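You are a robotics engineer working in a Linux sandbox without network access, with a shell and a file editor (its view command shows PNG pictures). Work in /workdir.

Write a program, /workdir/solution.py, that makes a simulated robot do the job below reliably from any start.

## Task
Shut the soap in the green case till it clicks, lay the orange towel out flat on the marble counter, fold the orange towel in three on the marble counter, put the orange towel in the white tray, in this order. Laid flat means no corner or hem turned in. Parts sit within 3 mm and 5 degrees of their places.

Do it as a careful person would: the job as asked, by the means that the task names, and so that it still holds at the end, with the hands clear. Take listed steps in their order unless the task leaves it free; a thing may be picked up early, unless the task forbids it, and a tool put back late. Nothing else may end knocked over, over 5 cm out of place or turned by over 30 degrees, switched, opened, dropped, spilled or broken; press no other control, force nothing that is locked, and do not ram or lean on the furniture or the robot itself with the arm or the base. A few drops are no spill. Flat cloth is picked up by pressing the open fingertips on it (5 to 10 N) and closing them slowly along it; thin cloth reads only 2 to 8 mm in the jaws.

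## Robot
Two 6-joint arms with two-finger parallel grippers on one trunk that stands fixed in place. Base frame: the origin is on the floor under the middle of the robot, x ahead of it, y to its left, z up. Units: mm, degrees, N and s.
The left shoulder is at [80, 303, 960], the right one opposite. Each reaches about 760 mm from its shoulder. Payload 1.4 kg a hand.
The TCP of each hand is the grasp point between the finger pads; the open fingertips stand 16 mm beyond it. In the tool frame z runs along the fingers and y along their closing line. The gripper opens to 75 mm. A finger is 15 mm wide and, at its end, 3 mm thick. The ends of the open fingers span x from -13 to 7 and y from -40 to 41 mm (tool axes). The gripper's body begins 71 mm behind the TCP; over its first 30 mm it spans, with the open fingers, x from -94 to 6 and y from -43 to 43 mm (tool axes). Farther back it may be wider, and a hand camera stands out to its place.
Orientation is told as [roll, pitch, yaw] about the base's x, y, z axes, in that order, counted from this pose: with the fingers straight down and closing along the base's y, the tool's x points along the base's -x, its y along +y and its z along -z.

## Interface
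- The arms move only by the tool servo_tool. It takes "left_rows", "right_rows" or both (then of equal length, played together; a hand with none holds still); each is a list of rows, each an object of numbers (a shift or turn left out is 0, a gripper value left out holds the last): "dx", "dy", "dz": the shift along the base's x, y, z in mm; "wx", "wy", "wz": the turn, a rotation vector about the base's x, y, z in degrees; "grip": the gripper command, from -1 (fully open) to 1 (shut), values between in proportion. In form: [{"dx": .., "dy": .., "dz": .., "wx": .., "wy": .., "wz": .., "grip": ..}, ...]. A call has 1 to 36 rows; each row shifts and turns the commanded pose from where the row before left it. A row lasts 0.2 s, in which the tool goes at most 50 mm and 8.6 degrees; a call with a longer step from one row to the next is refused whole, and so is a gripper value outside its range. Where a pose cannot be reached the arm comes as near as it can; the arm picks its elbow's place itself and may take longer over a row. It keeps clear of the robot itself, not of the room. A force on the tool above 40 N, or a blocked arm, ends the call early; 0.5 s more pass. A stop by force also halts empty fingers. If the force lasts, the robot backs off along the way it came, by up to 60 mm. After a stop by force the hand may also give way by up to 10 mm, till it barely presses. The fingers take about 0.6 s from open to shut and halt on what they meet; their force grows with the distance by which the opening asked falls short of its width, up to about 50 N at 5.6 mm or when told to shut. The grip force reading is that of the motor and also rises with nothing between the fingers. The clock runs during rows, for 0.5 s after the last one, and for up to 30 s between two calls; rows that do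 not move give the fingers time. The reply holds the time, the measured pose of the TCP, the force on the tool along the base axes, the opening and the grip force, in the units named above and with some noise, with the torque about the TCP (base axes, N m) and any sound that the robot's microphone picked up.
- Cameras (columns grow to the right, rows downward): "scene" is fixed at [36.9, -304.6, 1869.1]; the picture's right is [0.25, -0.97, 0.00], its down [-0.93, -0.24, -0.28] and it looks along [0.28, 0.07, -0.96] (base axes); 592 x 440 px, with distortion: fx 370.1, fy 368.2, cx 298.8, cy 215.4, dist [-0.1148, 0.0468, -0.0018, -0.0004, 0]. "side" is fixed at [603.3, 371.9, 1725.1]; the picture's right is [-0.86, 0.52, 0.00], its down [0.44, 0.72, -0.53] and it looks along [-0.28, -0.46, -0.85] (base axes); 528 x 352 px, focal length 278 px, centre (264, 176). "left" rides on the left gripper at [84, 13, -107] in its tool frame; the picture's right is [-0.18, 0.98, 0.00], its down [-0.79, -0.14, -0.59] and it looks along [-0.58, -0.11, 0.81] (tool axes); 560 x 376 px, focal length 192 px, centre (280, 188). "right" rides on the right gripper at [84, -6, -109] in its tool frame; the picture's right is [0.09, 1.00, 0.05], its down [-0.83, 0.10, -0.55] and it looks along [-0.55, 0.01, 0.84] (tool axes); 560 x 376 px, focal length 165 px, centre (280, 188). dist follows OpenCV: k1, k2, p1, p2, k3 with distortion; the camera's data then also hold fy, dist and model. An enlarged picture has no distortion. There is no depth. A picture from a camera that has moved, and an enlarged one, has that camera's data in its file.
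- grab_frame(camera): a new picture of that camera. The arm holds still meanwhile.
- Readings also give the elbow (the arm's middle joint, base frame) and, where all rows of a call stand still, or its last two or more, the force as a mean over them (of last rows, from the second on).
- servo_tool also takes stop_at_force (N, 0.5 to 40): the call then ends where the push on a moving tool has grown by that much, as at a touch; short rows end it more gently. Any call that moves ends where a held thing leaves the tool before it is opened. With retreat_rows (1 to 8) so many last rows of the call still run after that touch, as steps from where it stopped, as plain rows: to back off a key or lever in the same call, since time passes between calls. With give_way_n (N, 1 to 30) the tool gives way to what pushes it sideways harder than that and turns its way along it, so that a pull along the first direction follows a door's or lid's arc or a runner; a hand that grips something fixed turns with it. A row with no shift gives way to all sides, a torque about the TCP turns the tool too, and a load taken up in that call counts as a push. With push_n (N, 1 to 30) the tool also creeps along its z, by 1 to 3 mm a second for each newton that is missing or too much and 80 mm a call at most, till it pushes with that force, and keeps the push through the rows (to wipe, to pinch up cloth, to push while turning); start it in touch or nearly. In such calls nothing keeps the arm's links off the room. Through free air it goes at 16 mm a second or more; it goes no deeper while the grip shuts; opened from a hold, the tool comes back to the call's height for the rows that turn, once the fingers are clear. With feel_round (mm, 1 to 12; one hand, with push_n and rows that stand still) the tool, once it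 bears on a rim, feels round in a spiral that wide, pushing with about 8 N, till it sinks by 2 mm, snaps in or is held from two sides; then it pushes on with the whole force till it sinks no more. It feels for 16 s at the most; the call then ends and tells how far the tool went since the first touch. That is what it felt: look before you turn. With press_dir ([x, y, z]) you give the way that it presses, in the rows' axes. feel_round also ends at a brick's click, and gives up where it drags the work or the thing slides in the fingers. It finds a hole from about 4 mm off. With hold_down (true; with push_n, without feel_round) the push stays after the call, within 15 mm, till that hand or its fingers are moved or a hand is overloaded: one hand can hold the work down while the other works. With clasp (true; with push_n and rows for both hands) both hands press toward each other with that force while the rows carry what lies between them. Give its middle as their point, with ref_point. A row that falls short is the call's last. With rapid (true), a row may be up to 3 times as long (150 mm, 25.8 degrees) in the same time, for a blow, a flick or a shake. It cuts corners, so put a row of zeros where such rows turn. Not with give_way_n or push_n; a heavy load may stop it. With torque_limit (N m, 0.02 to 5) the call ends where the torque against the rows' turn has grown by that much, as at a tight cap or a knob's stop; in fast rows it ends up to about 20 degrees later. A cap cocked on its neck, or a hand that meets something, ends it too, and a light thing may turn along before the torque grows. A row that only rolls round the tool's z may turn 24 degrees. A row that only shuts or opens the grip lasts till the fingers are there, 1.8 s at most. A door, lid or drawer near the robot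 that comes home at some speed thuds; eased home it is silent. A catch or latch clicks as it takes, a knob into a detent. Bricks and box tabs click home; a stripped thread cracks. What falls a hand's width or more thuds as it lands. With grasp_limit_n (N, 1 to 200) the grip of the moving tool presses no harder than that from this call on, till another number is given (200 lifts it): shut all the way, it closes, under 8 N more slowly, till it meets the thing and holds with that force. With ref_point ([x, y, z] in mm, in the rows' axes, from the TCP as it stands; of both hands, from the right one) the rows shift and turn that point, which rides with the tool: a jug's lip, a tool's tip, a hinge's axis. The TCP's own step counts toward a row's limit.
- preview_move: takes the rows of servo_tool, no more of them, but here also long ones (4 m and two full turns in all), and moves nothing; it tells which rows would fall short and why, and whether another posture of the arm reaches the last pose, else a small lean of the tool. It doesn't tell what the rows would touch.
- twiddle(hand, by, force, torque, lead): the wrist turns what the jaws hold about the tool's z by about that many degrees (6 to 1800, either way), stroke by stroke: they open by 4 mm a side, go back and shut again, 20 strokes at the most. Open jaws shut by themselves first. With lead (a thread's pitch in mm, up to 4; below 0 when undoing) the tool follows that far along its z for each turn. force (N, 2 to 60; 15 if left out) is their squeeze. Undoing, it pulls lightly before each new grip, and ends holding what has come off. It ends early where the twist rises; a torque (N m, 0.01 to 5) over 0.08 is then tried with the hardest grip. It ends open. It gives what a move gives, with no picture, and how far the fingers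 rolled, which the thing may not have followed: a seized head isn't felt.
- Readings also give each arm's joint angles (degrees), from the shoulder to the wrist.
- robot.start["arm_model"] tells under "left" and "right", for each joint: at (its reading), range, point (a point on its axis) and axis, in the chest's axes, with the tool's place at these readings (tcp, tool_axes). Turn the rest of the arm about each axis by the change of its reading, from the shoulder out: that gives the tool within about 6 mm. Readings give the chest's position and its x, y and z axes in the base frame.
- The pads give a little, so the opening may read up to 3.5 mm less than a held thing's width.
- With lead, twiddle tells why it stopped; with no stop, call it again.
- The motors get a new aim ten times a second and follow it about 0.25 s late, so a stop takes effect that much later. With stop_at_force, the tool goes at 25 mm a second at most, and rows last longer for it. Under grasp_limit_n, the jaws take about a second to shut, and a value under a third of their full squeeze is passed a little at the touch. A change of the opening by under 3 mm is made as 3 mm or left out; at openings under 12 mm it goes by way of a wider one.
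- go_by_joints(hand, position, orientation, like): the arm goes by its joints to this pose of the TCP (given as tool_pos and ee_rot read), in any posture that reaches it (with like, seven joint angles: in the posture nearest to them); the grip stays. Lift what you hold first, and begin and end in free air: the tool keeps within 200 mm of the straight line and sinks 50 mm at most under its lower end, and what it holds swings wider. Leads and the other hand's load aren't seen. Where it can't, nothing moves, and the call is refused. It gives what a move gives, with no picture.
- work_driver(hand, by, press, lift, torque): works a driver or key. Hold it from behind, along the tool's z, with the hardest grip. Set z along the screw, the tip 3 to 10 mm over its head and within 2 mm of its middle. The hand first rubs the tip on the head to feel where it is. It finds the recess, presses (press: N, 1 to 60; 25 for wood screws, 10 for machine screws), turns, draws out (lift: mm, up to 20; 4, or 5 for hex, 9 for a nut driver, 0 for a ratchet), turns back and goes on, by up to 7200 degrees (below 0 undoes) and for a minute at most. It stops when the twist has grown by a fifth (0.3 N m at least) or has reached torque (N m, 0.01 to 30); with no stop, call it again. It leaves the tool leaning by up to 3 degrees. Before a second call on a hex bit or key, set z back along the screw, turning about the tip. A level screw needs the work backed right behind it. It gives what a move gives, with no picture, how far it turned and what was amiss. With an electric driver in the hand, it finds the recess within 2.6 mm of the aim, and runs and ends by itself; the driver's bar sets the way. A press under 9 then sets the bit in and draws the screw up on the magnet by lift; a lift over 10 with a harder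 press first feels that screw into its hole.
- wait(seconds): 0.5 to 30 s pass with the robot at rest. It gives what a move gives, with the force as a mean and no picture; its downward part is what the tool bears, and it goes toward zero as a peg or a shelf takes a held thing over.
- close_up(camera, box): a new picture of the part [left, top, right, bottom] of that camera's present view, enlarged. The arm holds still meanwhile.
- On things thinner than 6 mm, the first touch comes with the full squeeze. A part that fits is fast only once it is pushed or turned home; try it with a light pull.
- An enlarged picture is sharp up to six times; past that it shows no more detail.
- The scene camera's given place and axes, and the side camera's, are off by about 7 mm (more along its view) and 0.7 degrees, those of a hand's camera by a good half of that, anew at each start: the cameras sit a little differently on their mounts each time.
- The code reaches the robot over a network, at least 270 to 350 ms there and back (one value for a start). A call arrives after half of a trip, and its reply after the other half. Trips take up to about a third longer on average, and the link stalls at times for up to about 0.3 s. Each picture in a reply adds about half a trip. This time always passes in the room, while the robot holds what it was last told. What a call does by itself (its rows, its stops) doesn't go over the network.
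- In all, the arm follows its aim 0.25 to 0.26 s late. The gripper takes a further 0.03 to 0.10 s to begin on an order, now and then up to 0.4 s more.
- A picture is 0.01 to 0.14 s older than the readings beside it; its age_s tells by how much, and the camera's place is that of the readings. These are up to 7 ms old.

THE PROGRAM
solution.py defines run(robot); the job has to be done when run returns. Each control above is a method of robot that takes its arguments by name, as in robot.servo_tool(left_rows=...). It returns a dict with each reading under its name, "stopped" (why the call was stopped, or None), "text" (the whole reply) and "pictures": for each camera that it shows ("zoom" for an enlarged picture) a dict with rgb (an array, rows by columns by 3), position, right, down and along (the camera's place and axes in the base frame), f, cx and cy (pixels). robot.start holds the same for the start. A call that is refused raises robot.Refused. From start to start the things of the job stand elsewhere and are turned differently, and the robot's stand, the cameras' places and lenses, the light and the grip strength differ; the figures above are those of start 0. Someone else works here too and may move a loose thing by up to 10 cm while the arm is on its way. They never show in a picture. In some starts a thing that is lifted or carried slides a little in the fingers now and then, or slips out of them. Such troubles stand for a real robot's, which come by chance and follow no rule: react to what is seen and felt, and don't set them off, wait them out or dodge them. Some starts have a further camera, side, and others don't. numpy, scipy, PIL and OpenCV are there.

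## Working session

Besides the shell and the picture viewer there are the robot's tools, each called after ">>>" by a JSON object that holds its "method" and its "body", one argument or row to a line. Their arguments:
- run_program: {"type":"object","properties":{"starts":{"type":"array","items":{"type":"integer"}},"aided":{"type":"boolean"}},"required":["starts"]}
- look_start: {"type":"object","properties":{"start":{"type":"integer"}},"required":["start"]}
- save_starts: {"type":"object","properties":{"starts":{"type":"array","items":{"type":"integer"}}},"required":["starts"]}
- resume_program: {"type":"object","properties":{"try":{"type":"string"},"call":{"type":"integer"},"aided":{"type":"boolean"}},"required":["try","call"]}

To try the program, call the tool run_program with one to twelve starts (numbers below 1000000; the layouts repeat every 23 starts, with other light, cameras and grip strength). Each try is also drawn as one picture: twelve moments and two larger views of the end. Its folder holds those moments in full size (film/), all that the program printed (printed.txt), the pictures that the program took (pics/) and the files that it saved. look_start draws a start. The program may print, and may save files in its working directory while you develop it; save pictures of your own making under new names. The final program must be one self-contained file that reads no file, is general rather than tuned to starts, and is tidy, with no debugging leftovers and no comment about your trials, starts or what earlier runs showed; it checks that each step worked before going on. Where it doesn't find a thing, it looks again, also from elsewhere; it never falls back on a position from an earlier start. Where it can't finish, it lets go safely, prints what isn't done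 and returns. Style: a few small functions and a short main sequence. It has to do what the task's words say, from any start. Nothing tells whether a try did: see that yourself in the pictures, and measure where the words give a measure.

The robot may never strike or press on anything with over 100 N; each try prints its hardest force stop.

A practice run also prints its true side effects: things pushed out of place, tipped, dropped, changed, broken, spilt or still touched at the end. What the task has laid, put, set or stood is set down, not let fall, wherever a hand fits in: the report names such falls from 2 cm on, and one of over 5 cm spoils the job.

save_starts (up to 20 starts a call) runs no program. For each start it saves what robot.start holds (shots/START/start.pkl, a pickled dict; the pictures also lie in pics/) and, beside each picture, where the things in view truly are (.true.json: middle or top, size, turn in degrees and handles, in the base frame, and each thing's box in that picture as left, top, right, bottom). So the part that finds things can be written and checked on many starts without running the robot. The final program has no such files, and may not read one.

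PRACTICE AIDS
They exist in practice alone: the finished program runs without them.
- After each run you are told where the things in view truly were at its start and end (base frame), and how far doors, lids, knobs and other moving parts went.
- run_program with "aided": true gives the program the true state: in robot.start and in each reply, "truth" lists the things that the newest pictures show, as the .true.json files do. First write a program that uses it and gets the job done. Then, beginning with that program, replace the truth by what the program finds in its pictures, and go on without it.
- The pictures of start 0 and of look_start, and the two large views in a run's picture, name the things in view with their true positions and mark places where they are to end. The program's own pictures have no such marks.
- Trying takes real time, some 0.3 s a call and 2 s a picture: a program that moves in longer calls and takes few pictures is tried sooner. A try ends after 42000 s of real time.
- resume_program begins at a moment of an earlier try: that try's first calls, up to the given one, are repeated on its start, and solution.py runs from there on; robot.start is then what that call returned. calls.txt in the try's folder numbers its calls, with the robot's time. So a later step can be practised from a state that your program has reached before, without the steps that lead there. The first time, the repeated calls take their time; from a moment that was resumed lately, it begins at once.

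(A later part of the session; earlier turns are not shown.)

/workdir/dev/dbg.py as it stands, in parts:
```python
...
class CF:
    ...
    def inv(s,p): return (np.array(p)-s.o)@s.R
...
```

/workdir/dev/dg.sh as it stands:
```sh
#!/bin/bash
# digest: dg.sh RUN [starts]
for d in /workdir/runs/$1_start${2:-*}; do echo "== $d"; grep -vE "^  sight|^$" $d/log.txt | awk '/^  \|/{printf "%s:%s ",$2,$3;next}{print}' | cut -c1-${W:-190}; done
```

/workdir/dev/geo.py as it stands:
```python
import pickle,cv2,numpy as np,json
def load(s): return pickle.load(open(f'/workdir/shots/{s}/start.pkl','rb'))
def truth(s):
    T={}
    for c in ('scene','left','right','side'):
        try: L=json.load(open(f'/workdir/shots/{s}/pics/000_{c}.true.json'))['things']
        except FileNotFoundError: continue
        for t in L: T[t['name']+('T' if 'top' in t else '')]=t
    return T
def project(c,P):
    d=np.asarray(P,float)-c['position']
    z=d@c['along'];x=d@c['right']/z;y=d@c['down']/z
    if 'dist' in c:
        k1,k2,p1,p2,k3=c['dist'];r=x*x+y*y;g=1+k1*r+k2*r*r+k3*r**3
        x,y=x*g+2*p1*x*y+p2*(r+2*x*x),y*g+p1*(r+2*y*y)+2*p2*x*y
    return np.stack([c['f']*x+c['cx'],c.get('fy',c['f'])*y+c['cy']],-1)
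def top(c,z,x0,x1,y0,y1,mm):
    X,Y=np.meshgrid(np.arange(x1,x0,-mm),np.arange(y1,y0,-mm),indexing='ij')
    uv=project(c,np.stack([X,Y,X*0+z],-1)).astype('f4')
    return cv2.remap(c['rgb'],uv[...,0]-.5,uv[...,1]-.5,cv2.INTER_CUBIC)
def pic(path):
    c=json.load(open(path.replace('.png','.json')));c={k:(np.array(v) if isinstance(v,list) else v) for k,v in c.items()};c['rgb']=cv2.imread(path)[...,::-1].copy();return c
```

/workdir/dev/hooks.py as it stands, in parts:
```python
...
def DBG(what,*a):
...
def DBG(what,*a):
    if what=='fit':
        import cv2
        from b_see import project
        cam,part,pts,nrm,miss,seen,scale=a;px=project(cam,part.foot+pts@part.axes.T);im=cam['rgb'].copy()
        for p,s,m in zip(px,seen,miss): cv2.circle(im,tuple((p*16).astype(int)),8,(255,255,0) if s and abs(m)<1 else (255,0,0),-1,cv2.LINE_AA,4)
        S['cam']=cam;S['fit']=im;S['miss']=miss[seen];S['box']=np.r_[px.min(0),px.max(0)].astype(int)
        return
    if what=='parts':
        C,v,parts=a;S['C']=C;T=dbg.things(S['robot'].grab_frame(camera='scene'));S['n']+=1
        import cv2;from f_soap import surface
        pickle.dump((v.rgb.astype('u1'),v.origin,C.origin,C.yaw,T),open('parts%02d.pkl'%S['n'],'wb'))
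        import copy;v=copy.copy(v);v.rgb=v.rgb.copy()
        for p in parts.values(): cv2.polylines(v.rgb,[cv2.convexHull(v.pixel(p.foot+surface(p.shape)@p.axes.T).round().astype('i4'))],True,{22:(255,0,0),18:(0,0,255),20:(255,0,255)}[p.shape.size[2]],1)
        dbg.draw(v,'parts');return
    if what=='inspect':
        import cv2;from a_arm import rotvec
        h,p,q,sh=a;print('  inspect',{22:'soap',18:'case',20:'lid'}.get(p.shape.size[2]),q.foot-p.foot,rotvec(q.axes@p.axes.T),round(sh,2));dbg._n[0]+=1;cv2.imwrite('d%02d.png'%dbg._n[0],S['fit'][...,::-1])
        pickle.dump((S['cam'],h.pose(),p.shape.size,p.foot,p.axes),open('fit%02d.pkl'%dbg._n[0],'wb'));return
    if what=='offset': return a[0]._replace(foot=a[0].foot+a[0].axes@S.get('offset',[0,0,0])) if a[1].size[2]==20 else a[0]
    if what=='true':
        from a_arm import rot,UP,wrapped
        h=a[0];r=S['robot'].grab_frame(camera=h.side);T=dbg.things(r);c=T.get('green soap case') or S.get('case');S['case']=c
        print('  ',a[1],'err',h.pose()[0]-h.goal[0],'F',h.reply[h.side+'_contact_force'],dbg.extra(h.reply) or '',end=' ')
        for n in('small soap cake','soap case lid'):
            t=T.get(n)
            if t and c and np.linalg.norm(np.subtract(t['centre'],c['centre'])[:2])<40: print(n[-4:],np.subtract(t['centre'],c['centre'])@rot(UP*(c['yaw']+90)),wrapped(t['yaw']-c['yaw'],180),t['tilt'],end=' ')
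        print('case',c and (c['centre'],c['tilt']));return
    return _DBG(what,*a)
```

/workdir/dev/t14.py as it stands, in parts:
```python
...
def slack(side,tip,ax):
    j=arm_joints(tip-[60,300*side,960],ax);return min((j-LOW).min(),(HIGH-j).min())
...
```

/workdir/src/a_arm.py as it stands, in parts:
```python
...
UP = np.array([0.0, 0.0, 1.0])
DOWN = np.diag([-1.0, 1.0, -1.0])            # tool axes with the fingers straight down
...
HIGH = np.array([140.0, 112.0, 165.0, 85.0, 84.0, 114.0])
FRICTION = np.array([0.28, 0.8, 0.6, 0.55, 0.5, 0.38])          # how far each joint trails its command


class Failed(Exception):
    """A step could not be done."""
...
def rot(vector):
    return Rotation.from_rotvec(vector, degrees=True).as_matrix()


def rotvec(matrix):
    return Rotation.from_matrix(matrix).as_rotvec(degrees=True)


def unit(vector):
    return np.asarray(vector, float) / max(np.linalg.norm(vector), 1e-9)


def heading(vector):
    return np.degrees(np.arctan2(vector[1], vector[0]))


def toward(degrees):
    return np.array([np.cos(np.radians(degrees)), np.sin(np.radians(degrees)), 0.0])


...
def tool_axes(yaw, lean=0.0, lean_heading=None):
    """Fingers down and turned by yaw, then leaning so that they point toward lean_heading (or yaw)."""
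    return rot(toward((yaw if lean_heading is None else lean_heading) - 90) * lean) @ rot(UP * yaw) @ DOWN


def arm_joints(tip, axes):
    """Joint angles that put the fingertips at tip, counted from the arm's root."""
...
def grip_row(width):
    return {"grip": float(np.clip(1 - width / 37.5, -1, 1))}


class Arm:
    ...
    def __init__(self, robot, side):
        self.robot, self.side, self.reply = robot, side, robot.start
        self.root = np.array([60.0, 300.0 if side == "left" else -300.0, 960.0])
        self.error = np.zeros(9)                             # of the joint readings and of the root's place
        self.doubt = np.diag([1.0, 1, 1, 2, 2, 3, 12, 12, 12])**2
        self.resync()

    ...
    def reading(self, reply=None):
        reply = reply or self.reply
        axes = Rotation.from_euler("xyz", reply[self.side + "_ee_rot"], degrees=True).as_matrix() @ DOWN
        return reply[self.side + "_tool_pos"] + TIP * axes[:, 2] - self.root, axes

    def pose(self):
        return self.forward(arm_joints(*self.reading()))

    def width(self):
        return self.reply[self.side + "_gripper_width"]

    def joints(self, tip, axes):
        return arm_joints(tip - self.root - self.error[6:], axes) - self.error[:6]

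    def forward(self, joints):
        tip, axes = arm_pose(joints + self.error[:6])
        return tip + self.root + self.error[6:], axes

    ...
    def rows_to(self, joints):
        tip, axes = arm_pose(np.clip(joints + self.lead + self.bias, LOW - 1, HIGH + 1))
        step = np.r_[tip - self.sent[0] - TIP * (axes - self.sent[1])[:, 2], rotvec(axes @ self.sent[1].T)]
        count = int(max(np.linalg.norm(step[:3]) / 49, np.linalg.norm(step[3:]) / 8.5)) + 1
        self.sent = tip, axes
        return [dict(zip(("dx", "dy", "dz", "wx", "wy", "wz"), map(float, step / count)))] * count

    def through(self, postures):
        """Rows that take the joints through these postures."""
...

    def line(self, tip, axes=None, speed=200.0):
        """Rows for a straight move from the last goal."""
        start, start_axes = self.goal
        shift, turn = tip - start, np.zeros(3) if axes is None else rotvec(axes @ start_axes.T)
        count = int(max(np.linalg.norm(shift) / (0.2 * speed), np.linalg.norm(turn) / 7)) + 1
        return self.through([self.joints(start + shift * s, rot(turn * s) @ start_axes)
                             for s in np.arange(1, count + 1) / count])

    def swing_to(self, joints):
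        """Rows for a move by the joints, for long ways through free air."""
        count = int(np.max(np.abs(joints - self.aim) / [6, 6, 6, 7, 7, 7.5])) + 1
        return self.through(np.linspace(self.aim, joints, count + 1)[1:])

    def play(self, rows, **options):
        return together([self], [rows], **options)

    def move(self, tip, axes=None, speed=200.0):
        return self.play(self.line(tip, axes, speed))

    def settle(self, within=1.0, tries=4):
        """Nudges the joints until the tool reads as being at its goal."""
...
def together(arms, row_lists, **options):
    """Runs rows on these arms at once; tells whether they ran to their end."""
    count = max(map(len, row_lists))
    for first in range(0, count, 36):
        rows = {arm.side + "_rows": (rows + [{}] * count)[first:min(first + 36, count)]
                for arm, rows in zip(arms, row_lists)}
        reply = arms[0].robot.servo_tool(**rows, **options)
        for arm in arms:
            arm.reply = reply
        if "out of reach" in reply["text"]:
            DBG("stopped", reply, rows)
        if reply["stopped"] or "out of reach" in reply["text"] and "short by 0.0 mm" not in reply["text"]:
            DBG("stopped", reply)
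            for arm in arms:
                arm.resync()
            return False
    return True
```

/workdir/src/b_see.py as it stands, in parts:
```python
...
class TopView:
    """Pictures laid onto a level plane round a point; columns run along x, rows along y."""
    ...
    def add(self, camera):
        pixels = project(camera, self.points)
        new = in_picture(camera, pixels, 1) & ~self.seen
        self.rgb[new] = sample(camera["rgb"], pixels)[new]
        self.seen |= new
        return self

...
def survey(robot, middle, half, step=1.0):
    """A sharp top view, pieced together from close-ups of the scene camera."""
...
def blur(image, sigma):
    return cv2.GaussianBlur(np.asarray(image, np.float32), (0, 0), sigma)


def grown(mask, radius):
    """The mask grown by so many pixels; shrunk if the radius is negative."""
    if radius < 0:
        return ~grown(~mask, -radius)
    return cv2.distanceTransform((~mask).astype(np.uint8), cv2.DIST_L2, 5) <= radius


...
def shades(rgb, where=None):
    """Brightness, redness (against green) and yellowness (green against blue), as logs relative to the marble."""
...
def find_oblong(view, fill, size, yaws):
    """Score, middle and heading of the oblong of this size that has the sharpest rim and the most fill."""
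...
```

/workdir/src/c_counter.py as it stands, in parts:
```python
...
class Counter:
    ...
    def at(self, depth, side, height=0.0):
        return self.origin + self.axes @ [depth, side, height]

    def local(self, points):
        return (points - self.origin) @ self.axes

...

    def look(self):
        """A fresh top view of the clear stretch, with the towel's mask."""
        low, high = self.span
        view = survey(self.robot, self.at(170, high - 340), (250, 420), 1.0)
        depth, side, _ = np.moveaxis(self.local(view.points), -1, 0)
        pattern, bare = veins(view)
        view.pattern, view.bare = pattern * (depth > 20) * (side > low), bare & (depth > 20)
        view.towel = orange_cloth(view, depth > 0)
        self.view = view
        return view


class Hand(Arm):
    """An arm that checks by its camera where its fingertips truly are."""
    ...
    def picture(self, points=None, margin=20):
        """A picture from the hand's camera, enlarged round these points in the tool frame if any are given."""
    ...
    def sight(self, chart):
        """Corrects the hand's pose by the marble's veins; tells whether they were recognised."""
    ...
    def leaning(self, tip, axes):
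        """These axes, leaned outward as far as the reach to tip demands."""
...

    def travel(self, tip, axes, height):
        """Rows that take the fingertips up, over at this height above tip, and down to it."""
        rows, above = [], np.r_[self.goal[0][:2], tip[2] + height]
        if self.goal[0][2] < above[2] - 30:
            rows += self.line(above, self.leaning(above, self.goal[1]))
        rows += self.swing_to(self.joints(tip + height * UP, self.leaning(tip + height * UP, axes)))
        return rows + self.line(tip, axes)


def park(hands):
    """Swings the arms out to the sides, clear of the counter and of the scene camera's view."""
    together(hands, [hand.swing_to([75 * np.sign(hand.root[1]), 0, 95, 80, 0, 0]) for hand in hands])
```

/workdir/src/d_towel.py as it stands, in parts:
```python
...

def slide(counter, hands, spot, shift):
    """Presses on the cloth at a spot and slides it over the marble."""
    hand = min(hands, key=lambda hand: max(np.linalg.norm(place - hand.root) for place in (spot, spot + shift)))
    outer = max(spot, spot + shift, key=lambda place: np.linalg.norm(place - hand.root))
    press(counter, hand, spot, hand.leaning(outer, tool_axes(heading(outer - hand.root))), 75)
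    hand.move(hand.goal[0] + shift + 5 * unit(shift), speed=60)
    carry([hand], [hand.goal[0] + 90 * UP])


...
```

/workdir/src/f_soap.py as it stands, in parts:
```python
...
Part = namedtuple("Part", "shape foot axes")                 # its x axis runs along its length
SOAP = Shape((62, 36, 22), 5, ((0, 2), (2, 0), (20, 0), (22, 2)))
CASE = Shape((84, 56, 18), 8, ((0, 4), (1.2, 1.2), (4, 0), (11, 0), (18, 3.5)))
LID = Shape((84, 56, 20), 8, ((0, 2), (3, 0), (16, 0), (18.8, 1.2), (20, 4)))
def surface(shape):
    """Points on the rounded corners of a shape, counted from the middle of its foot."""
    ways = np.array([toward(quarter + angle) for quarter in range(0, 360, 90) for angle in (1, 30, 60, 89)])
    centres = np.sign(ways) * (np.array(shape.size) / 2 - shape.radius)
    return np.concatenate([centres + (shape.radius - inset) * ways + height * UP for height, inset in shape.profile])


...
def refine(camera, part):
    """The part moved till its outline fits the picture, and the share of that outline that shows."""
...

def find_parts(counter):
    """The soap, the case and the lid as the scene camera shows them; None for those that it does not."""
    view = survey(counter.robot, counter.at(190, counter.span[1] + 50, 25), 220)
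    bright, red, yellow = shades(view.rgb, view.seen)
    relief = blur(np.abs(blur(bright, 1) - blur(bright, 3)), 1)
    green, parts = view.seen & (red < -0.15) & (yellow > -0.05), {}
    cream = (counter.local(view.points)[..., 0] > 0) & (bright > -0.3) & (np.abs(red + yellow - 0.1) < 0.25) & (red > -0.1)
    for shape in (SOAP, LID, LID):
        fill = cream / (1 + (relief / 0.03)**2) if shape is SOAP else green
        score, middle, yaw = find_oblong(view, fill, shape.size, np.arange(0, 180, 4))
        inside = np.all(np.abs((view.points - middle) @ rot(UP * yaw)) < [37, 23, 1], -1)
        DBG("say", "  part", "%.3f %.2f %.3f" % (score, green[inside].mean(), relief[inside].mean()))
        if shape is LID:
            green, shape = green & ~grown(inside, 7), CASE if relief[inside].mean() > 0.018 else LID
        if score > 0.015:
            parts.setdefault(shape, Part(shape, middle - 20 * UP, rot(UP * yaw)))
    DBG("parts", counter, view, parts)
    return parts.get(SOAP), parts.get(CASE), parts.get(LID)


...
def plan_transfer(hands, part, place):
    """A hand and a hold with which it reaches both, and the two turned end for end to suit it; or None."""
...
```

```bash
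cd /workdir && dev/dg.sh 038
```

```text
== /workdir/runs/038_start11
True [-1.7  1.7  5.8]
True [-1.2 -2.2 -0.2]
  part 0.045 0.00 0.035
  part 0.053 1.00 0.036
  part 0.051 1.00 0.006
left [ 0.   0.  14.7] [  0. -10.   0.]
  inspect soap [-1.4  7.  -4.4] [-1.1  0.2  0.6] 1.0
w 35.5
  inspect case [ 0.2 10.8 -5.6] [ 2.  -0.6  2.2] 0.99
  inspect soap [ 2.5 -0.6 -1.9] [0.8 0.4 0.6] 0.89
   20 err [-0.8 -1.4  0.1] F [-0.6, 1.4, -2.6]  cake [-3.9 -0.7 29. ] 0.0 2 case ([370.0, 134.0, 772.0], 0)
   7 err [-0.9 -0.3  0.4] F [-1.2, 1.6, -2.0]  cake [-3.1  0.5 17. ] 0.0 2 case ([368.0, 134.0, 772.0], 0)
   down err [ 0.1 -1.2 -0.7] F [-3.9, 3.0, 1.3]  cake [-2.  -0.3  9. ] 0.0 2 case ([368.0, 134.0, 772.0], 0)
   free err [ 0.7 -0.2  0.9] F [4.1, -2.6, -3.0]  cake [-2.3  1.7  6. ] 0.0 0 case ([368.0, 131.0, 772.0], 0)
  part 0.036 0.23 0.107
  part 0.051 1.00 0.006
  part 0.019 0.35 0.127
left [0.  0.  8.7] [  0. -10.   0.]
  inspect lid [ 0.6  7.2 -0.9] [-0.2  1.8  1.8] 0.97
w 55.8
stopped: stopped in row 4 (left hand): the held thing left the tool; the commanded p []
   8 err [-0.7 -1.1  1.7] F [-0.9, 1.8, 9.8]  cake [-1.3  1.8  7. ] 0.0 0 case ([368.0, 131.0, 771.0], 0)
   18 err [ 0.3 -1.7  0.6] F [-0.8, 2.4, 19.9]  cake [-1.1  0.8  7. ] 0.0 0 case ([369.0, 131.0, 771.0], 0)
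   30 err [ 1.2 -2.2 -3.1] F [-5.4, 2.7, 28.9]  cake [-1.1  0.8  6. ] 0.0 1 case ([371.0, 130.0, 771.0], 1)
   end err [ -8.2   5.2 -52.9] F [0.7, -0.1, -4.7]  cake [-4.6  3.3  6. ] 0.0 0 case ([371.0, 129.0, 772.0], 0)
  part 0.040 0.23 0.068
  part 0.052 1.00 0.006
  part 0.020 0.39 0.098
== /workdir/runs/038_start20
True [0.5 1.1 2.7]
True [-4.3 -0.   1.2]
  part 0.044 0.00 0.026
  part 0.054 1.00 0.042
  part 0.049 1.00 0.007
left [ 0.   0.  14.7] [  0. -10.   0.]
  inspect soap [ 0.7 -2.7 -3.5] [1.7 1.5 1.4] 0.99
w 35.6
  inspect case [ 1.9  0.9 -1.1] [-0.5  0.1 -1.3] 1.0
  inspect soap [ 1.7 -3.6  2.7] [ 1.1 -0.  -0.1] 0.94
   20 err [-0.  -0.4 -0.3] F [1.5, -1.9, -2.9]  cake [-0.6  1.3 32. ] -1.0 2 case ([362.0, 72.0, 779.0], 0)
   7 err [-0.7 -0.4  0.6] F [0.0, -0.2, -3.7]  cake [ 0.  0. 19.] 0.0 2 case ([362.0, 72.0, 779.0], 0)
   down err [ 2.  -0.9  3. ] F [0.9, 0.0, 3.5]  cake [-1.7 -1.5 16. ] 0.0 2 case ([362.0, 72.0, 779.0], 0)
   free err [ 1.9 -2.3  1.6] F [-0.2, -0.5, -2.2]  cake [-1.3 -0.6  6. ] 1.0 0 case ([362.0, 71.0, 779.0], 0)
  part 0.037 0.25 0.106
  part 0.049 1.00 0.007
  part 0.018 0.25 0.112
left [0.  0.  8.7] [  0. -10.   0.]
  inspect lid [ 2.3 11.2 -2.1] [-2.1  0.8 -1.3] 0.93
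w 55.7
  inspect case [-1.2 -0.3 -2.1] [-0.7  0.2 -1.1] 1.0
  inspect lid [ 0.1 -1.  -2.7] [-0.8 -0.7 -0.9] 0.88
   20 err [-0.5  0.7 -0.4] F [2.5, -2.0, -2.9]  cake [-1.3 -0.6  6. ] 1.0 0  lid [ 0.4  0.9 34. ] 0.0 3 case ([362.0, 71.0, 779.0], 0)
   7 err [-0.8 -0.5 -0.2] F [4.0, -2.4, -2.5]  cake [-1.3 -0.6  6. ] 1.0 0  lid [-0.9  0.4 21. ] 0.0 3 case ([362.0, 71.0, 779.0], 0)
   down err [ 1.2 -2.3  6.1] F [0.2, -1.3, 7.5]  cake [-1.3 -0.6  6. ] 0.0 0  lid [ 0.  0. 15.] 0.0 3 case ([363.0, 70.0, 779.0], 0)
   free err [-0.2 -2.  -2. ] F [0.5, 0.5, -4.1]  cake [-1.3 -0.6  6. ] 0.0 0  lid [ 0.  0. 14.] -1.0 0 case ([363.0, 70.0, 779.0], 0)
   8 err [-1.  -2.   5.9] F [1.2, 0.3, 9.5]  cake [-1.3 -0.6  6. ] -1.0 0  lid [ 0.  0. 14.] 0.0 0 case ([364.0, 70.0, 779.0], 0)
   18 err [-0.1 -2.1  3.5] F [-1.9, 0.4, 17.4] {'heard': 'snap'} cake [-1.3 -0.6  6. ] -1.0 0  lid [ 0.  0. 13.] 0.0 0 case ([365.0, 69.0, 779.0], 0)
   30 err [ 1.3 -3.1  1.4] F [-4.8, 3.3, 29.1]  cake [-1.3 -0.6  6. ] -1.0 0  lid [ 0.  0. 13.] 0.0 0 case ([367.0, 68.0, 779.0], 0)
   end err [ -6.9   4.3 -55.6] F [2.2, -1.8, -4.2]  cake [-1.3 -0.5  6. ] 0.0 0  lid [ 0.  0. 13.] 0.0 0 case ([361.0, 73.0, 779.0], 0)
  part 0.021 0.00 0.041
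  part 0.051 1.00 0.006
  part 0.001 0.03 0.012
== /workdir/runs/038_start5
True [-3.2  1.5  1.5]
True [-0.2 -1.7 -4.2]
  part 0.033 0.00 0.029
  part 0.055 1.00 0.051
  part 0.054 1.00 0.006
left [ 0.   0.  14.7] [  0. -10.   0.]
  inspect soap [ 2.3 -1.4 -4. ] [0.2 1.6 1.3] 1.0
w 35.5
  inspect case [ 2.  -2.8 -2.5] [ 0.1  0.1 -1.1] 0.99
  inspect soap [ 0.5 -0.4  2.6] [0.8 0.  0.1] 0.94
   20 err [ 0.3  0.7 -0.4] F [2.9, -1.8, -1.2]  cake [ 0.  0. 30.] -1.0 1 case ([463.0, 137.0, 782.0], 0)
   7 err [ 1.9 -0.7  1.1] F [4.1, -1.0, -0.8]  cake [-1.2 -1.9 19. ] -1.0 1 case ([463.0, 137.0, 782.0], 0)
   down err [ 0.4  0.5 -1.2] F [2.9, -2.1, 1.1]  cake [ 0.  0. 10.] 0.0 1 case ([464.0, 137.0, 782.0], 0)
   free err [ 1.3  0.1 -3.4] F [-1.1, 0.5, -3.6]  cake [0. 0. 7.] 0.0 0 case ([464.0, 137.0, 823.0], 0)
  part 0.021 0.00 0.050
  part 0.054 1.00 0.005
  part 0.000 0.00 0.010
Traceback (most recent call last):
  File "/workdir/dev/hooks.py", line 29, in run
    try: fn(robot)
         ~~^^^^^^^
  File "solution.py", line 22, in run
    C,H=setup(robot);shut_soap(C,H)
                     ~~~~~~~~~^^^^^
  File "/workdir/src/f_soap.py", line 189, in shut_soap
    hand, hold, part, place = plan_transfer(hands, parts[index], parts[1])
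                              ~~~~~~~~~~~~~^^^^^^^^^^^^^^^^^^^^^^^^^^^^^^^
  File "/workdir/src/f_soap.py", line 109, in plan_transfer
    tilts, turns = zip(*[min((reach_for(hand, turned(end, turn), hold)[2], turn) for turn in (0, 180))
                         ~~~^^^^^^^^^^^^^^^^^^^^^^^^^^^^^^^^^^^^^^^^^^^^^^^^^^^^^^^^^^^^^^^^^^^^^^^^^^
  File "/workdir/src/f_soap.py", line 109, in <genexpr>
    tilts, turns = zip(*[min((reach_for(hand, turned(end, turn), hold)[2], turn) for turn in (0, 180))
                                              ~~~~~~^^^^^^^^^^^
  File "/workdir/src/f_soap.py", line 81, in turned
    return part._replace(axes=part.axes @ rot(UP * degrees))
           ^^^^^^^^^^^^^
AttributeError: 'NoneType' object has no attribute '_replace'
```

```bash
cd /workdir && python - <<'E'
s=open('src/a_arm.py').read()
a=s.index('    def line(');b=s.index('    def swing_to')
s=s[:a]+'''    def line(self, tip, axes=None, speed=200.0):
        """Rows for a straight move from the last goal."""
        shift, change = tip - self.goal[0], self.joints(tip, self.goal[1] if axes is None else axes) - self.aim
        count = int(max(np.linalg.norm(shift) / (0.2 * speed), np.abs(change).max() / 7)) + 1
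        return self.through([self.joints(self.goal[0] + shift * s, self.forward(self.aim + change * s)[1])
                             for s in np.arange(1, count + 1) / count])

    def bear_down(self, force):
        """Rows that make the fingertips press straight down with this force where they are."""
        levers = np.array([self.forward(self.aim + step)[0][2] for step in np.eye(6)]) - self.goal[0][2]
        return self.rows_to(self.aim - force * levers / STIFFNESS)

'''+s[b:]
s=s.replace('''# how far each joint trails its command
''','''# how far each joint trails its command
STIFFNESS = np.array([24.0, 24.0, 24.0, 12.0, 12.0, 12.0])      # N mm per degree squared
''')
s=s.replace("            arm.reply = reply\n","            arm.reply, arm.heard = reply, arm.heard + (reply.get(\"heard\") or \"\")\n")
s=s.replace("self.robot, self.side, self.reply = robot, side, robot.start",'self.robot, self.side, self.reply, self.heard = robot, side, robot.start, ""')
open('src/a_arm.py','w').write(s)
E
cat > dev/t18.py <<'E'
import sys,glob; sys.path[:0]=['/workdir/dev','/workdir/src']
from f_soap import *
from geo import truth,load
import dbg
from multiprocessing import Pool
class Rb: start=load(0)
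H=[Hand(Rb,'left'),Hand(Rb,'right')]
TT=[truth(s) for s in range(40)];N=('small soap cake','green soap case','soap case lid')
def parts(i,j):
    A,B=dbg.CF(TT[i]),dbg.CF(TT[j])
    return [Part(sh,A(*B.inv(TT[j][n]['centre']))-UP*sh.size[2]/2,rot(UP*(TT[j][n]['yaw']+90+A.yaw-B.yaw))) for n,sh in zip(N,(SOAP,CASE,LID))],A
def f(ij):
    try: (s,c,l),A=parts(*ij)
    except KeyError: return None
    mv=lambda p,d,y=0:p._replace(foot=p.foot+A.R@[-d,y,0])
    dc=next((d for d in range(0,160,20) if plan_transfer(H,mv(c,d),mv(c,d))),999);c=mv(c,dc)
    dl=next((d for d in range(0,240,20) if plan_transfer(H,mv(l,d),c)),999)
    ds=next((d for d in range(0,100,20) if plan_transfer(H,mv(s,d),c)),999)
    return dc,dl,ds
if __name__=='__main__':
    rng=np.random.default_rng(0);ij=[(i,i) for i in range(40)]+rng.integers(0,40,(200,2)).tolist()
    r=Pool(8).map(f,ij);print({i:x for i,x in enumerate(r[:40]) if x and any(x)})
    r=np.array([x for x in r if x])
    for k in range(3): print(dict(zip(*map(np.ndarray.tolist,np.unique(r[:,k],return_counts=True)))))
    print([(i,*dbg.CF(T).inv([0,0,0])[:2].round().astype(int).tolist()) for i,T in enumerate(TT)])
E
nproc; time python dev/t18.py
```

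```text
2
{15: (0, 180, 0), 18: (0, 20, 0), 26: (0, 20, 0), 27: (0, 60, 0), 29: (0, 20, 0), 38: (0, 40, 0)}
{0: 239, 20: 1}
{0: 208, 20: 15, 40: 7, 60: 6, 80: 1, 100: 1, 120: 1, 180: 1}
{0: 239, 999: 1}
[(0, -495, 0), (1, -417, -103), (2, -429, -242), (3, -391, 27), (4, -435, -17), (5, -478, -161), (6, -539, -195), (7, -456, -168), (8, -495, -160), (9, -432, -76), (10, -440, -401), (11, -387, -157), (12, -515, -131), (13, -431, -207), (14, -465, -167), (15, -585, -75), (16, -393, -144), (17, -440, -236), (18, -489, -253), (19, -448, -110), (20, -385, -141), (21, -424, -603), (22, -519, -326), (23, -495, 0), (24, -417, -204), (25, -529, -242), (26, -591, -174), (27, -535, -15), (28, -478, -161), (29, -538, -45), (30, -508, 81), (31, -446, -110), (32, -432, -76), (33, -440, -401), (34, -387, -157), (35, -465, -181), (36, -480, -157), (37, -462, -174), (38, -535, -25), (39, -393, -144)]
real	0m10.519s
user	0m20.011s
sys	0m0.194s
```

```bash
cd /workdir && python - <<'E'
s=open('src/f_soap.py').read()
b=s.index('def find_parts')
s=s[:b]+'''def find_parts(counter, view):
    """The soap, the case and the lid in a top view, with None for those that do not show."""
    bright, red, yellow = shades(view.rgb, view.seen)
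    relief = blur(np.abs(blur(bright, 1) - blur(bright, 3)), 1)
    green, parts = view.seen & (red < -0.15) & (yellow > -0.05), {}
    cream = view.seen & (bright > -0.3) & (np.abs(red + yellow - 0.1) < 0.25) & (red > -0.1)
    fill, soap = cream * (counter.local(view.points)[..., 0] > 0) / (1 + (relief / 0.03)**2), False
    for shape in (SOAP, LID, LID):
        score, middle, yaw = find_oblong(view, fill, shape.size, np.arange(0, 180, 4))
        inside = np.all(np.abs((view.points - middle) @ rot(UP * yaw)) < np.array(shape.size) / 2, -1)
        DBG("say", "  part", "%.3f %.2f %.3f" % (score, green[inside].mean(), relief[grown(inside, -5)].mean()))
        if shape is SOAP:
            soap = grown(inside, 3)
        else:
            green, shape = green & ~grown(inside, 2), CASE if relief[grown(inside, -5)].mean() > 0.018 else LID
        fill = ndimage.binary_fill_holes(green | soap & grown(green, 8))
        if score > 0.024:
            middle = middle + (middle - view.eye) * (-4 if shape is SOAP else 8) / (view.eye - middle)[2]
            parts.setdefault(shape, Part(shape, np.r_[middle[:2], counter.origin[2] + 4], rot(UP * yaw)))
    DBG("parts", counter, view, parts)
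    return parts.get(SOAP), parts.get(CASE), parts.get(LID)


def turned(part, degrees):
    return part._replace(axes=part.axes @ rot(UP * degrees))


def raised(part, height):
    return part._replace(foot=part.foot + height * part.axes[:, 2])


def covers(part, points, margin):
    """For each point, whether it lies over the part's outline grown by this margin."""
    return np.all((np.abs((points - part.foot) @ part.axes) < np.array(part.shape.size) / 2 + margin)[..., :2], -1)


def reach_for(hand, part, hold):
    """The pose in which the hand has this hold on the part, and how far both must tilt outward for the reach."""
    for tilt in (0, 3, 6, 9):
        axes = rot(toward(heading(part.foot - hand.root) - 90) * tilt) @ part.axes
        tip, axes = part.foot + axes @ hold[0], axes @ hold[1]
        if all(hand.slack(tip + rise * UP, axes) > 2 for rise in (-8, 40)):
            return tip, axes, tilt
    return tip, axes, np.inf


def plan_transfer(hands, part, place):
    """A hand and a hold with which it reaches both, and the two turned end for end to suit it; or None."""
    options = []
    for hand in hands:
        for lean in range(-15, 36, 5):
            hold = UP * ((15 if part.shape is SOAP else 8) + abs(lean) / 15), tool_axes(0, lean)
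            tilts, turns = zip(*[min((reach_for(hand, turned(end, turn), hold)[2], turn) for turn in (0, 180))
                                 for end in (part, place)])
            options.append((sum(tilts) + abs(lean - 10) / 10, hand, hold, turned(part, turns[0]), turned(place, turns[1])))
    best = min(options, key=lambda option: option[0])
    DBG("say", "plan", best[0], best[1].side, rotvec(best[2][1] @ DOWN)[1].round())
    return best[1:] if best[0] < np.inf else None


def inspect(hand, part):
    """The part as the hand's camera shows it, or None if it is not about there."""
    tip, axes = hand.pose()
    camera = hand.picture((part.foot + surface(part.shape) @ part.axes.T - tip) @ axes, 30)
    found, share = refine(camera, part)
    DBG("inspect", hand, part, found, share)
    return found if share > 0.65 and found.axes[:, 2] @ part.axes[:, 2] > 0.9 else None


def hover(hand, part, hold, height, back=0.0):
    """Brings the hand so far above its hold on the part, and so far aside toward its root."""
    tip, axes, _ = reach_for(hand, part, hold)
    tip = tip + height * UP - back * part.axes[:, 1] * np.sign(part.axes[:, 1] @ (tip - hand.root))
    return hand.move(tip, axes, 80)


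def take(counter, hand, hold, part):
    """Grips the part across its width and lifts it; returns where it lay, or None if that did not work."""
    width, (tip, axes, _) = part.shape.size[1], reach_for(hand, part, hold)
    hand.play([grip_row(75)] + hand.travel(tip + 50 * UP, axes, 70))
    hand.sight(counter.view)
    part = inspect(hand, part)
    if part is None:
        return None
    part = part._replace(axes=rot(UP * heading(part.axes[:, 0])))
    hand.play([grip_row(width + 14)])
    for height in (20, 0):
        hover(hand, part, hold, height)
        hand.settle(1.8, 2)
    hand.play([grip_row(0)], grasp_limit_n=25)
    DBG("shut", hand)
    return part if abs(hand.width() - width) < 4 and hover(hand, part, hold, 42) else None


def lower(hand, hold, shape, case):
    """Lowers the part in the hand into or onto the case; returns the case as it was found, or None."""
    seat = 10 if shape is SOAP else 13
    if not hover(hand, raised(case, seat), hold, 32, 85):
        return None
    tip, axes = hand.pose()
    case, held = inspect(hand, case), inspect(hand, Part(shape, tip - axes @ hold[1].T @ hold[0], axes @ hold[1].T))
    if case is None or held is None:
        return None
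    hold = (tip - held.foot) @ held.axes, held.axes.T @ axes
    place = raised(case, 25 - hold[0][2] if shape is SOAP else seat)
    place = DBG("offset", place, shape)
    for height in (32, 18, 8):
        if not hover(hand, place, hold, height):
            return None
        hand.settle(0.4 + height / 10)
    DBG("true", hand, height)
    hover(hand, place, hold, 0 if shape is SOAP else -8)
    DBG("true", hand, "down")
    return case


def release(hand, opening):
    """Opens the fingers and draws them up."""
    hand.play([grip_row(opening)])
    hand.move(hand.goal[0] + 45 * UP, speed=100)
    DBG("true", hand, "free")


def press_home(hand, case):
    """Presses on the middle of the lid, harder and harder, until it clicks."""
    top = raised(case, 32).foot
    hand.play([grip_row(20)] + hand.line(top + 15 * UP, speed=80) + hand.line(top, speed=40))
    for force in (6, 12, 18, 24, 30):
        if "snap" in hand.heard or not hand.play(hand.bear_down(force) + [{}]):
            break
        DBG("true", hand, force)
        DBG("joints", hand)
    hand.play(hand.bear_down(0) + [{}] + hand.line(top + 50 * UP, speed=100))
    DBG("true", hand, "end")
    return "snap" in hand.heard


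def fit(counter, hands, part, case):
    """Puts the soap into the case, or the lid onto it; tells whether the case has clicked shut."""
    hand, hold, part, case = plan_transfer(hands, part, case)
    shape, hand.heard = part.shape, ""
    part = take(counter, hand, hold, part)
    case = part and lower(hand, hold, shape, case)
    if part and not case and hand.width() > 30:
        hover(hand, part, hold, 42)
        hover(hand, part, hold, 0)
    release(hand, shape.size[1] + (4 if case and shape is SOAP else 14))
    return bool(case) and shape is LID and press_home(hand, case)


def uncover(counter, hands, lid, place):
    """Takes a lid that has not clicked off the case again."""
    plan = plan_transfer(hands, raised(lid, 14), place)
    if plan:
        hand, hold, lid, place = plan
        if take(counter, hand, hold, lid) and hover(hand, place, hold, 42):
            hover(hand, place, hold, 0)
        release(hand, 70)


def make_room(counter, hands, part, case, others):
    """Slides a part aside if the fingers cannot get at this one or cannot reach it; tells whether it had to."""
    fingers = part.foot + np.outer([1, -1], part.axes[:, 1]) * (part.shape.size[1] / 2 + 4)
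    close = [other for other in others if covers(other, fingers, 5).any() and not covers(other, part.foot, 0)]
    if close:
        front, moved = sorted((part, close[0]), key=lambda each: counter.local(each.foot)[0])
        shift = 15 * unit(moved.foot - front.foot)
    elif plan_transfer(hands, part, case) is None:
        shift = -40 * toward(counter.yaw)
        blocked = covers(case, part.foot + surface(part.shape) @ part.axes.T + shift, 15).any()
        moved = case if blocked or plan_transfer(hands, case, case) is None else part
    else:
        return False
    if counter.local(moved.foot + shift)[0] < 45:
        raise Failed("there is no room to get at the soap and its case")
    slide(counter, hands, raised(moved, 14).foot, shift, 0)
    return True


def shut_soap(counter, hands):
    """Puts the soap into its case and presses the lid on until it clicks."""
    lid_place = None
    for _ in range(14):
        park(hands)
        for view in counter.views(hands, counter.at(190, counter.span[1] + 50, 25), 230):
            soap, case, lid = find_parts(counter, view)
            covered = lid and lid_place and (case is None or covers(case, lid.foot, 0))
            if covered or soap and case and lid:
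                break
        else:
            raise Failed("the soap, its case or its lid is not in sight")
        if covered:
            uncover(counter, hands, lid, lid_place)
            continue
        inside = covers(case, soap.foot + surface(SOAP) @ soap.axes.T, -1).all()
        part, others = (lid, [case]) if inside else (soap, [case, lid])
        if not make_room(counter, hands, part, case, others):
            lid_place = lid if inside else None
            if fit(counter, hands, part, case):
                return
    raise Failed("the lid does not click shut")
'''
open('src/f_soap.py','w').write(s)

s=open('src/b_see.py').read()
s=s.replace("        self.seen |= new\n","        self.seen, self.eye = self.seen | new, camera[\"position\"]\n")
open('src/b_see.py','w').write(s)

s=open('src/c_counter.py').read()
s=s.replace('''    def look(self):''','''    def views(self, hands, middle, half, step=1.0):
        """Top views of a place, for as long as more are wanted: by the scene camera, wider, and by a hand's."""
        yield survey(self.robot, middle, half, step)
        yield survey(self.robot, middle, np.add(half, 100), step)
        hand = min(hands, key=lambda hand: np.linalg.norm(middle - hand.root))
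        hand.play(hand.swing_to([heading(middle - hand.root), 15, 65, 65, 0, 0]))
        view = TopView(middle, np.add(half, 100), step).add(hand.picture())
        park(hands)
        yield view

    def look(self):''')
a=s.index('def park')
s=s[:a]+'''def park(hands):
    """Swings the arms up and out to the sides, clear of the counter and of the scene camera's view."""
    together(hands, [hand.rise(885) + hand.swing_to([75 * np.sign(hand.root[1]), 0, 95, 80, 0, 0]) for hand in hands])
'''
a=s.index('    def travel');b=s.index('def park')
s=s[:a]+'''    def rise(self, level):
        """Rows that take the fingertips straight up to this level, if they are well below it."""
        above = np.r_[self.goal[0][:2], level]
        return self.line(above, self.leaning(above, self.goal[1])) if self.goal[0][2] < level - 30 else []

    def travel(self, tip, axes, height):
        """Rows that take the fingertips up, over at this height above tip, and down to it."""
        above = tip + height * UP
        return self.rise(above[2]) + self.swing_to(self.joints(above, self.leaning(above, axes))) + self.line(tip, axes)


'''+s[b:]
open('src/c_counter.py','w').write(s)

s=open('src/d_towel.py').read()
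s=s.replace('''def slide(counter, hands, spot, shift):
    """Presses on the cloth at a spot and slides it over the marble."""''','''def slide(counter, hands, spot, shift, opening=75):
    """Presses on a thing at a spot and slides it over the counter."""''')
s=s.replace("tool_axes(heading(outer - hand.root))), 75)","tool_axes(heading(outer - hand.root) + (0 if opening else 90))), opening)")
open('src/d_towel.py','w').write(s)
s=open('dev/hooks.py').read()
s=s.replace("    if what=='offset'","""    if what=='joints':
        from a_arm import arm_joints,rotvec
        h=a[0];q=arm_joints(*h.reading());p,R=h.forward(q);W=np.r_[h.reply[h.side+'_contact_force'],h.reply[h.side+'_torque']]
        tau=np.array([np.r_[(h.forward(q+d)[0]-p)*.0573,rotvec(h.forward(q+d)[1]@R.T)]@W for d in np.eye(6)]);print('      dq',q-arm_joints(*h.sent),'tau',tau);return
    if what=='offset'""")
open('dev/hooks.py','w').write(s)
E
```

```text
(no output)
```

>>> {"method": "run_program", "body": {
  "starts": [15,26,22],
  "aided": true
}}

```text
start 15: the program ran to its end; ended at 320 s after 156 calls; force stops 0; side effects: none; picture: runs/039_start15/film.png
truly, at the start (base frame, mm): green soap case middle [574.0, 48.0, 780.0], turned -23.0 degrees; small soap cake middle [467.0, 81.0, 782.0], turned 156.0 degrees; soap case lid middle [705.0, 98.0, 781.0], turned -174.0 degrees; orange towel middle [628.0, -482.0, 784.0], its own corners [[582.0, -396.0, 768.0], [707.0, -476.0, 768.0], [792.0, -470.0, 773.0], [525.0, -561.0, 770.0]], 33% lying open; marble counter top [582.0, 95.0, 765.0], turned -88.0 degrees; white tray top [597.0, 275.0, 769.0], turned 4.0 degrees; white tray middle [597.0, 275.0, 778.0], turned 4.0 degrees
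truly, at the end (base frame, mm): green soap case middle [498.0, 16.0, 779.0], turned -22.0 degrees; small soap cake middle [494.0, 15.0, 785.0], turned 158.0 degrees; soap case lid middle [622.0, 90.0, 781.0], turned 176.0 degrees; orange towel middle [628.0, -482.0, 784.0], its own corners [[582.0, -396.0, 768.0], [707.0, -476.0, 768.0], [792.0, -470.0, 773.0], [525.0, -561.0, 770.0]], 33% lying open; marble counter top [582.0, 95.0, 765.0], turned -88.0 degrees; white tray top [597.0, 275.0, 769.0], turned 4.0 degrees
truly, parts that move: top hearing drawer slides from 0 (shut) to 380 (open) mm: 0 at the start, 0 to 0 on the way, 0 at the end; crusher lever turns from 0 (shut) to 80 (open) degrees: 80 at the start, 80 to 80 on the way, 80 at the end; sunday lid turns from 0 (shut) to 115 (open) degrees: -0 at the start, -0 to -0 on the way, -0 at the end; monday lid turns from 0 (shut) to 115 (open) degrees: -0 at the start, -0 to -0 on the way, -0 at the end; tuesday lid turns from 0 (shut) to 115 (open) degrees: -0 at the start, -0 to -0 on the way, -0 at the end; wednesday lid turns from 0 (shut) to 115 (open) degrees: -0 at the start, -0 to -0 on the way, -0 at the end; thursday lid turns from 0 (shut) to 115 (open) degrees: -0 at the start, -0 to -0 on the way, -0 at the end; friday lid turns from 0 (shut) to 115 (open) degrees: -0 at the start, -0 to -0 on the way, -0 at the end
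None  Failed('there is no room to get at the soap and its case')

start 26: the program ran to its end; ended at 91 s after 28 calls; force stops 1, the hardest at 40 N; side effects: none; picture: runs/039_start26/film.png
truly, at the start (base frame, mm): green soap case middle [582.0, 154.0, 783.0], turned -36.0 degrees; small soap cake middle [515.0, 191.0, 785.0], turned 5.0 degrees; soap case lid middle [709.0, 212.0, 784.0], turned -63.0 degrees; orange towel middle [640.0, -401.0, 787.0], its own corners [[590.0, -318.0, 771.0], [720.0, -393.0, 771.0], [801.0, -382.0, 774.0], [552.0, -485.0, 774.0]], 32% lying open; marble counter top [581.0, 205.0, 768.0], turned -87.0 degrees; white tray top [592.0, 387.0, 772.0], turned 1.0 degrees; white tray middle [592.0, 387.0, 781.0], turned 1.0 degrees
truly, at the end (base frame, mm): green soap case middle [582.0, 154.0, 783.0], turned -36.0 degrees; small soap cake middle [515.0, 191.0, 785.0], turned 5.0 degrees; soap case lid middle [709.0, 212.0, 784.0], turned -63.0 degrees; orange towel middle [640.0, -401.0, 787.0], its own corners [[590.0, -318.0, 771.0], [720.0, -393.0, 771.0], [801.0, -382.0, 774.0], [552.0, -485.0, 774.0]], 32% lying open; marble counter top [581.0, 205.0, 768.0], turned -87.0 degrees; white tray top [592.0, 387.0, 772.0], turned 1.0 degrees
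truly, parts that move: crusher lever turns from 0 (shut) to 80 (open) degrees: 80 at the start, 80 to 80 on the way, 80 at the end; sunday lid turns from 0 (shut) to 115 (open) degrees: -0 at the start, -0 to -0 on the way, -0 at the end; monday lid turns from 0 (shut) to 115 (open) degrees: -0 at the start, -0 to -0 on the way, -0 at the end; thursday lid turns from 0 (shut) to 115 (open) degrees: -0 at the start, -0 to -0 on the way, -0 at the end; friday lid turns from 0 (shut) to 115 (open) degrees: -0 at the start, -0 to -0 on the way, -0 at the end; wednesday lid turns from 0 (shut) to 115 (open) degrees: -0 at the start, -0 to -0 on the way, -0 at the end; saturday lid turns from 0 (shut) to 115 (open) degrees: -0 at the start, -0 to -0 on the way, -0 at the end; tuesday lid turns from 0 (shut) to 115 (open) degrees: -0 at the start, -0 to -0 on the way, -0 at the end
/workdir/src/f_soap.py:70: RuntimeWarning: Mean of empty slice.
  DBG("say", "  part", "%.3f %.2f %.3f" % (score, green[inside].mean(), relief[grown(inside, -5)].mean()))
  ret = ret.dtype.type(ret / rcount)
  ret = ret.dtype.type(ret / rcount)
/workdir/src/f_soap.py:74: RuntimeWarning: Mean of empty slice.
  green, shape = green & ~grown(inside, 2), CASE if relief[grown(inside, -5)].mean() > 0.018 else LID
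None  Failed('the soap, its case or its lid is not in sight')

start 22: the program ran to its end; ended at 716 s after 315 calls; force stops 0; side effects: none; picture: runs/039_start22/film.png
truly, at the start (base frame, mm): green soap case middle [554.0, 258.0, 786.0], turned -15.0 degrees; small soap cake middle [458.0, 219.0, 788.0], turned 10.0 degrees; soap case lid middle [633.0, 237.0, 787.0], turned -172.0 degrees; orange towel middle [494.0, -276.0, 791.0], its own corners [[464.0, -183.0, 774.0], [573.0, -285.0, 774.0], [614.0, -290.0, 813.0], [386.0, -339.0, 775.0]], 32% lying open; marble counter top [550.0, 270.0, 771.0], turned -96.0 degrees; white tray top [578.0, 439.0, 775.0], turned -10.0 degrees; white tray middle [578.0, 439.0, 784.0], turned -10.0 degrees; tablet counting tray middle [652.0, -124.0, 776.0], turned -65.0 degrees; soap board middle [553.0, 255.0, 774.0], turned -9.0 degrees
truly, at the end (base frame, mm): green soap case middle [554.0, 258.0, 786.0], turned -15.0 degrees; small soap cake middle [443.0, 228.0, 788.0], turned 11.0 degrees; soap case lid middle [633.0, 237.0, 787.0], turned -172.0 degrees; orange towel middle [494.0, -276.0, 791.0], its own corners [[464.0, -183.0, 774.0], [573.0, -285.0, 774.0], [614.0, -290.0, 813.0], [386.0, -339.0, 775.0]], 32% lying open; marble counter top [550.0, 270.0, 771.0], turned -96.0 degrees; white tray top [578.0, 439.0, 775.0], turned -10.0 degrees; soap board middle [553.0, 255.0, 774.0], turned -9.0 degrees; white tray middle [578.0, 439.0, 784.0], turned -10.0 degrees; top hearing drawer middle [559.0, 53.0, 589.0], slid to 0.0 (shut 0.0, open 380.0); tablet crusher middle [783.0, 109.0, 804.0], turned -26.0 degrees; crusher lever middle [816.0, 174.0, 915.0], turned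 to 80.0 degrees (shut 0.0, open 80.0); grey face flannel middle [458.0, -509.0, 777.0], its own corners [[557.0, -559.0, 774.0], [556.0, -558.0, 780.0], [358.0, -546.0, 780.0], [358.0, -550.0, 774.0]], 55% lying open; tablet counting tray middle [652.0, -124.0, 776.0], turned -65.0 degrees; comb middle [788.0, 446.0, 774.0], turned -88.0 degrees; right hearing aid middle [859.0, 273.0, 780.0], turned -139.0 degrees; sunday lid middle [784.0, -43.0, 795.0], turned to -0.0 degrees (shut 0.0, open 115.0)
truly, parts that move: top hearing drawer slides from 0 (shut) to 380 (open) mm: 0 at the start, 0 to 0 on the way, 0 at the end; crusher lever turns from 0 (shut) to 80 (open) degrees: 80 at the start, 80 to 80 on the way, 80 at the end; sunday lid turns from 0 (shut) to 115 (open) degrees: -0 at the start, -0 to -0 on the way, -0 at the end; monday lid turns from 0 (shut) to 115 (open) degrees: -0 at the start, -0 to -0 on the way, -0 at the end; tuesday lid turns from 0 (shut) to 115 (open) degrees: -0 at the start, -0 to -0 on the way, -0 at the end; wednesday lid turns from 0 (shut) to 115 (open) degrees: -0 at the start, -0 to -0 on the way, -0 at the end; thursday lid turns from 0 (shut) to 115 (open) degrees: -0 at the start, -0 to -0 on the way, -0 at the end; top tablet drawer slides from 0 (shut) to 380 (open) mm: 0 at the start, 0 to 0 on the way, 0 at the end
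None  Failed('the lid does not click shut')
```

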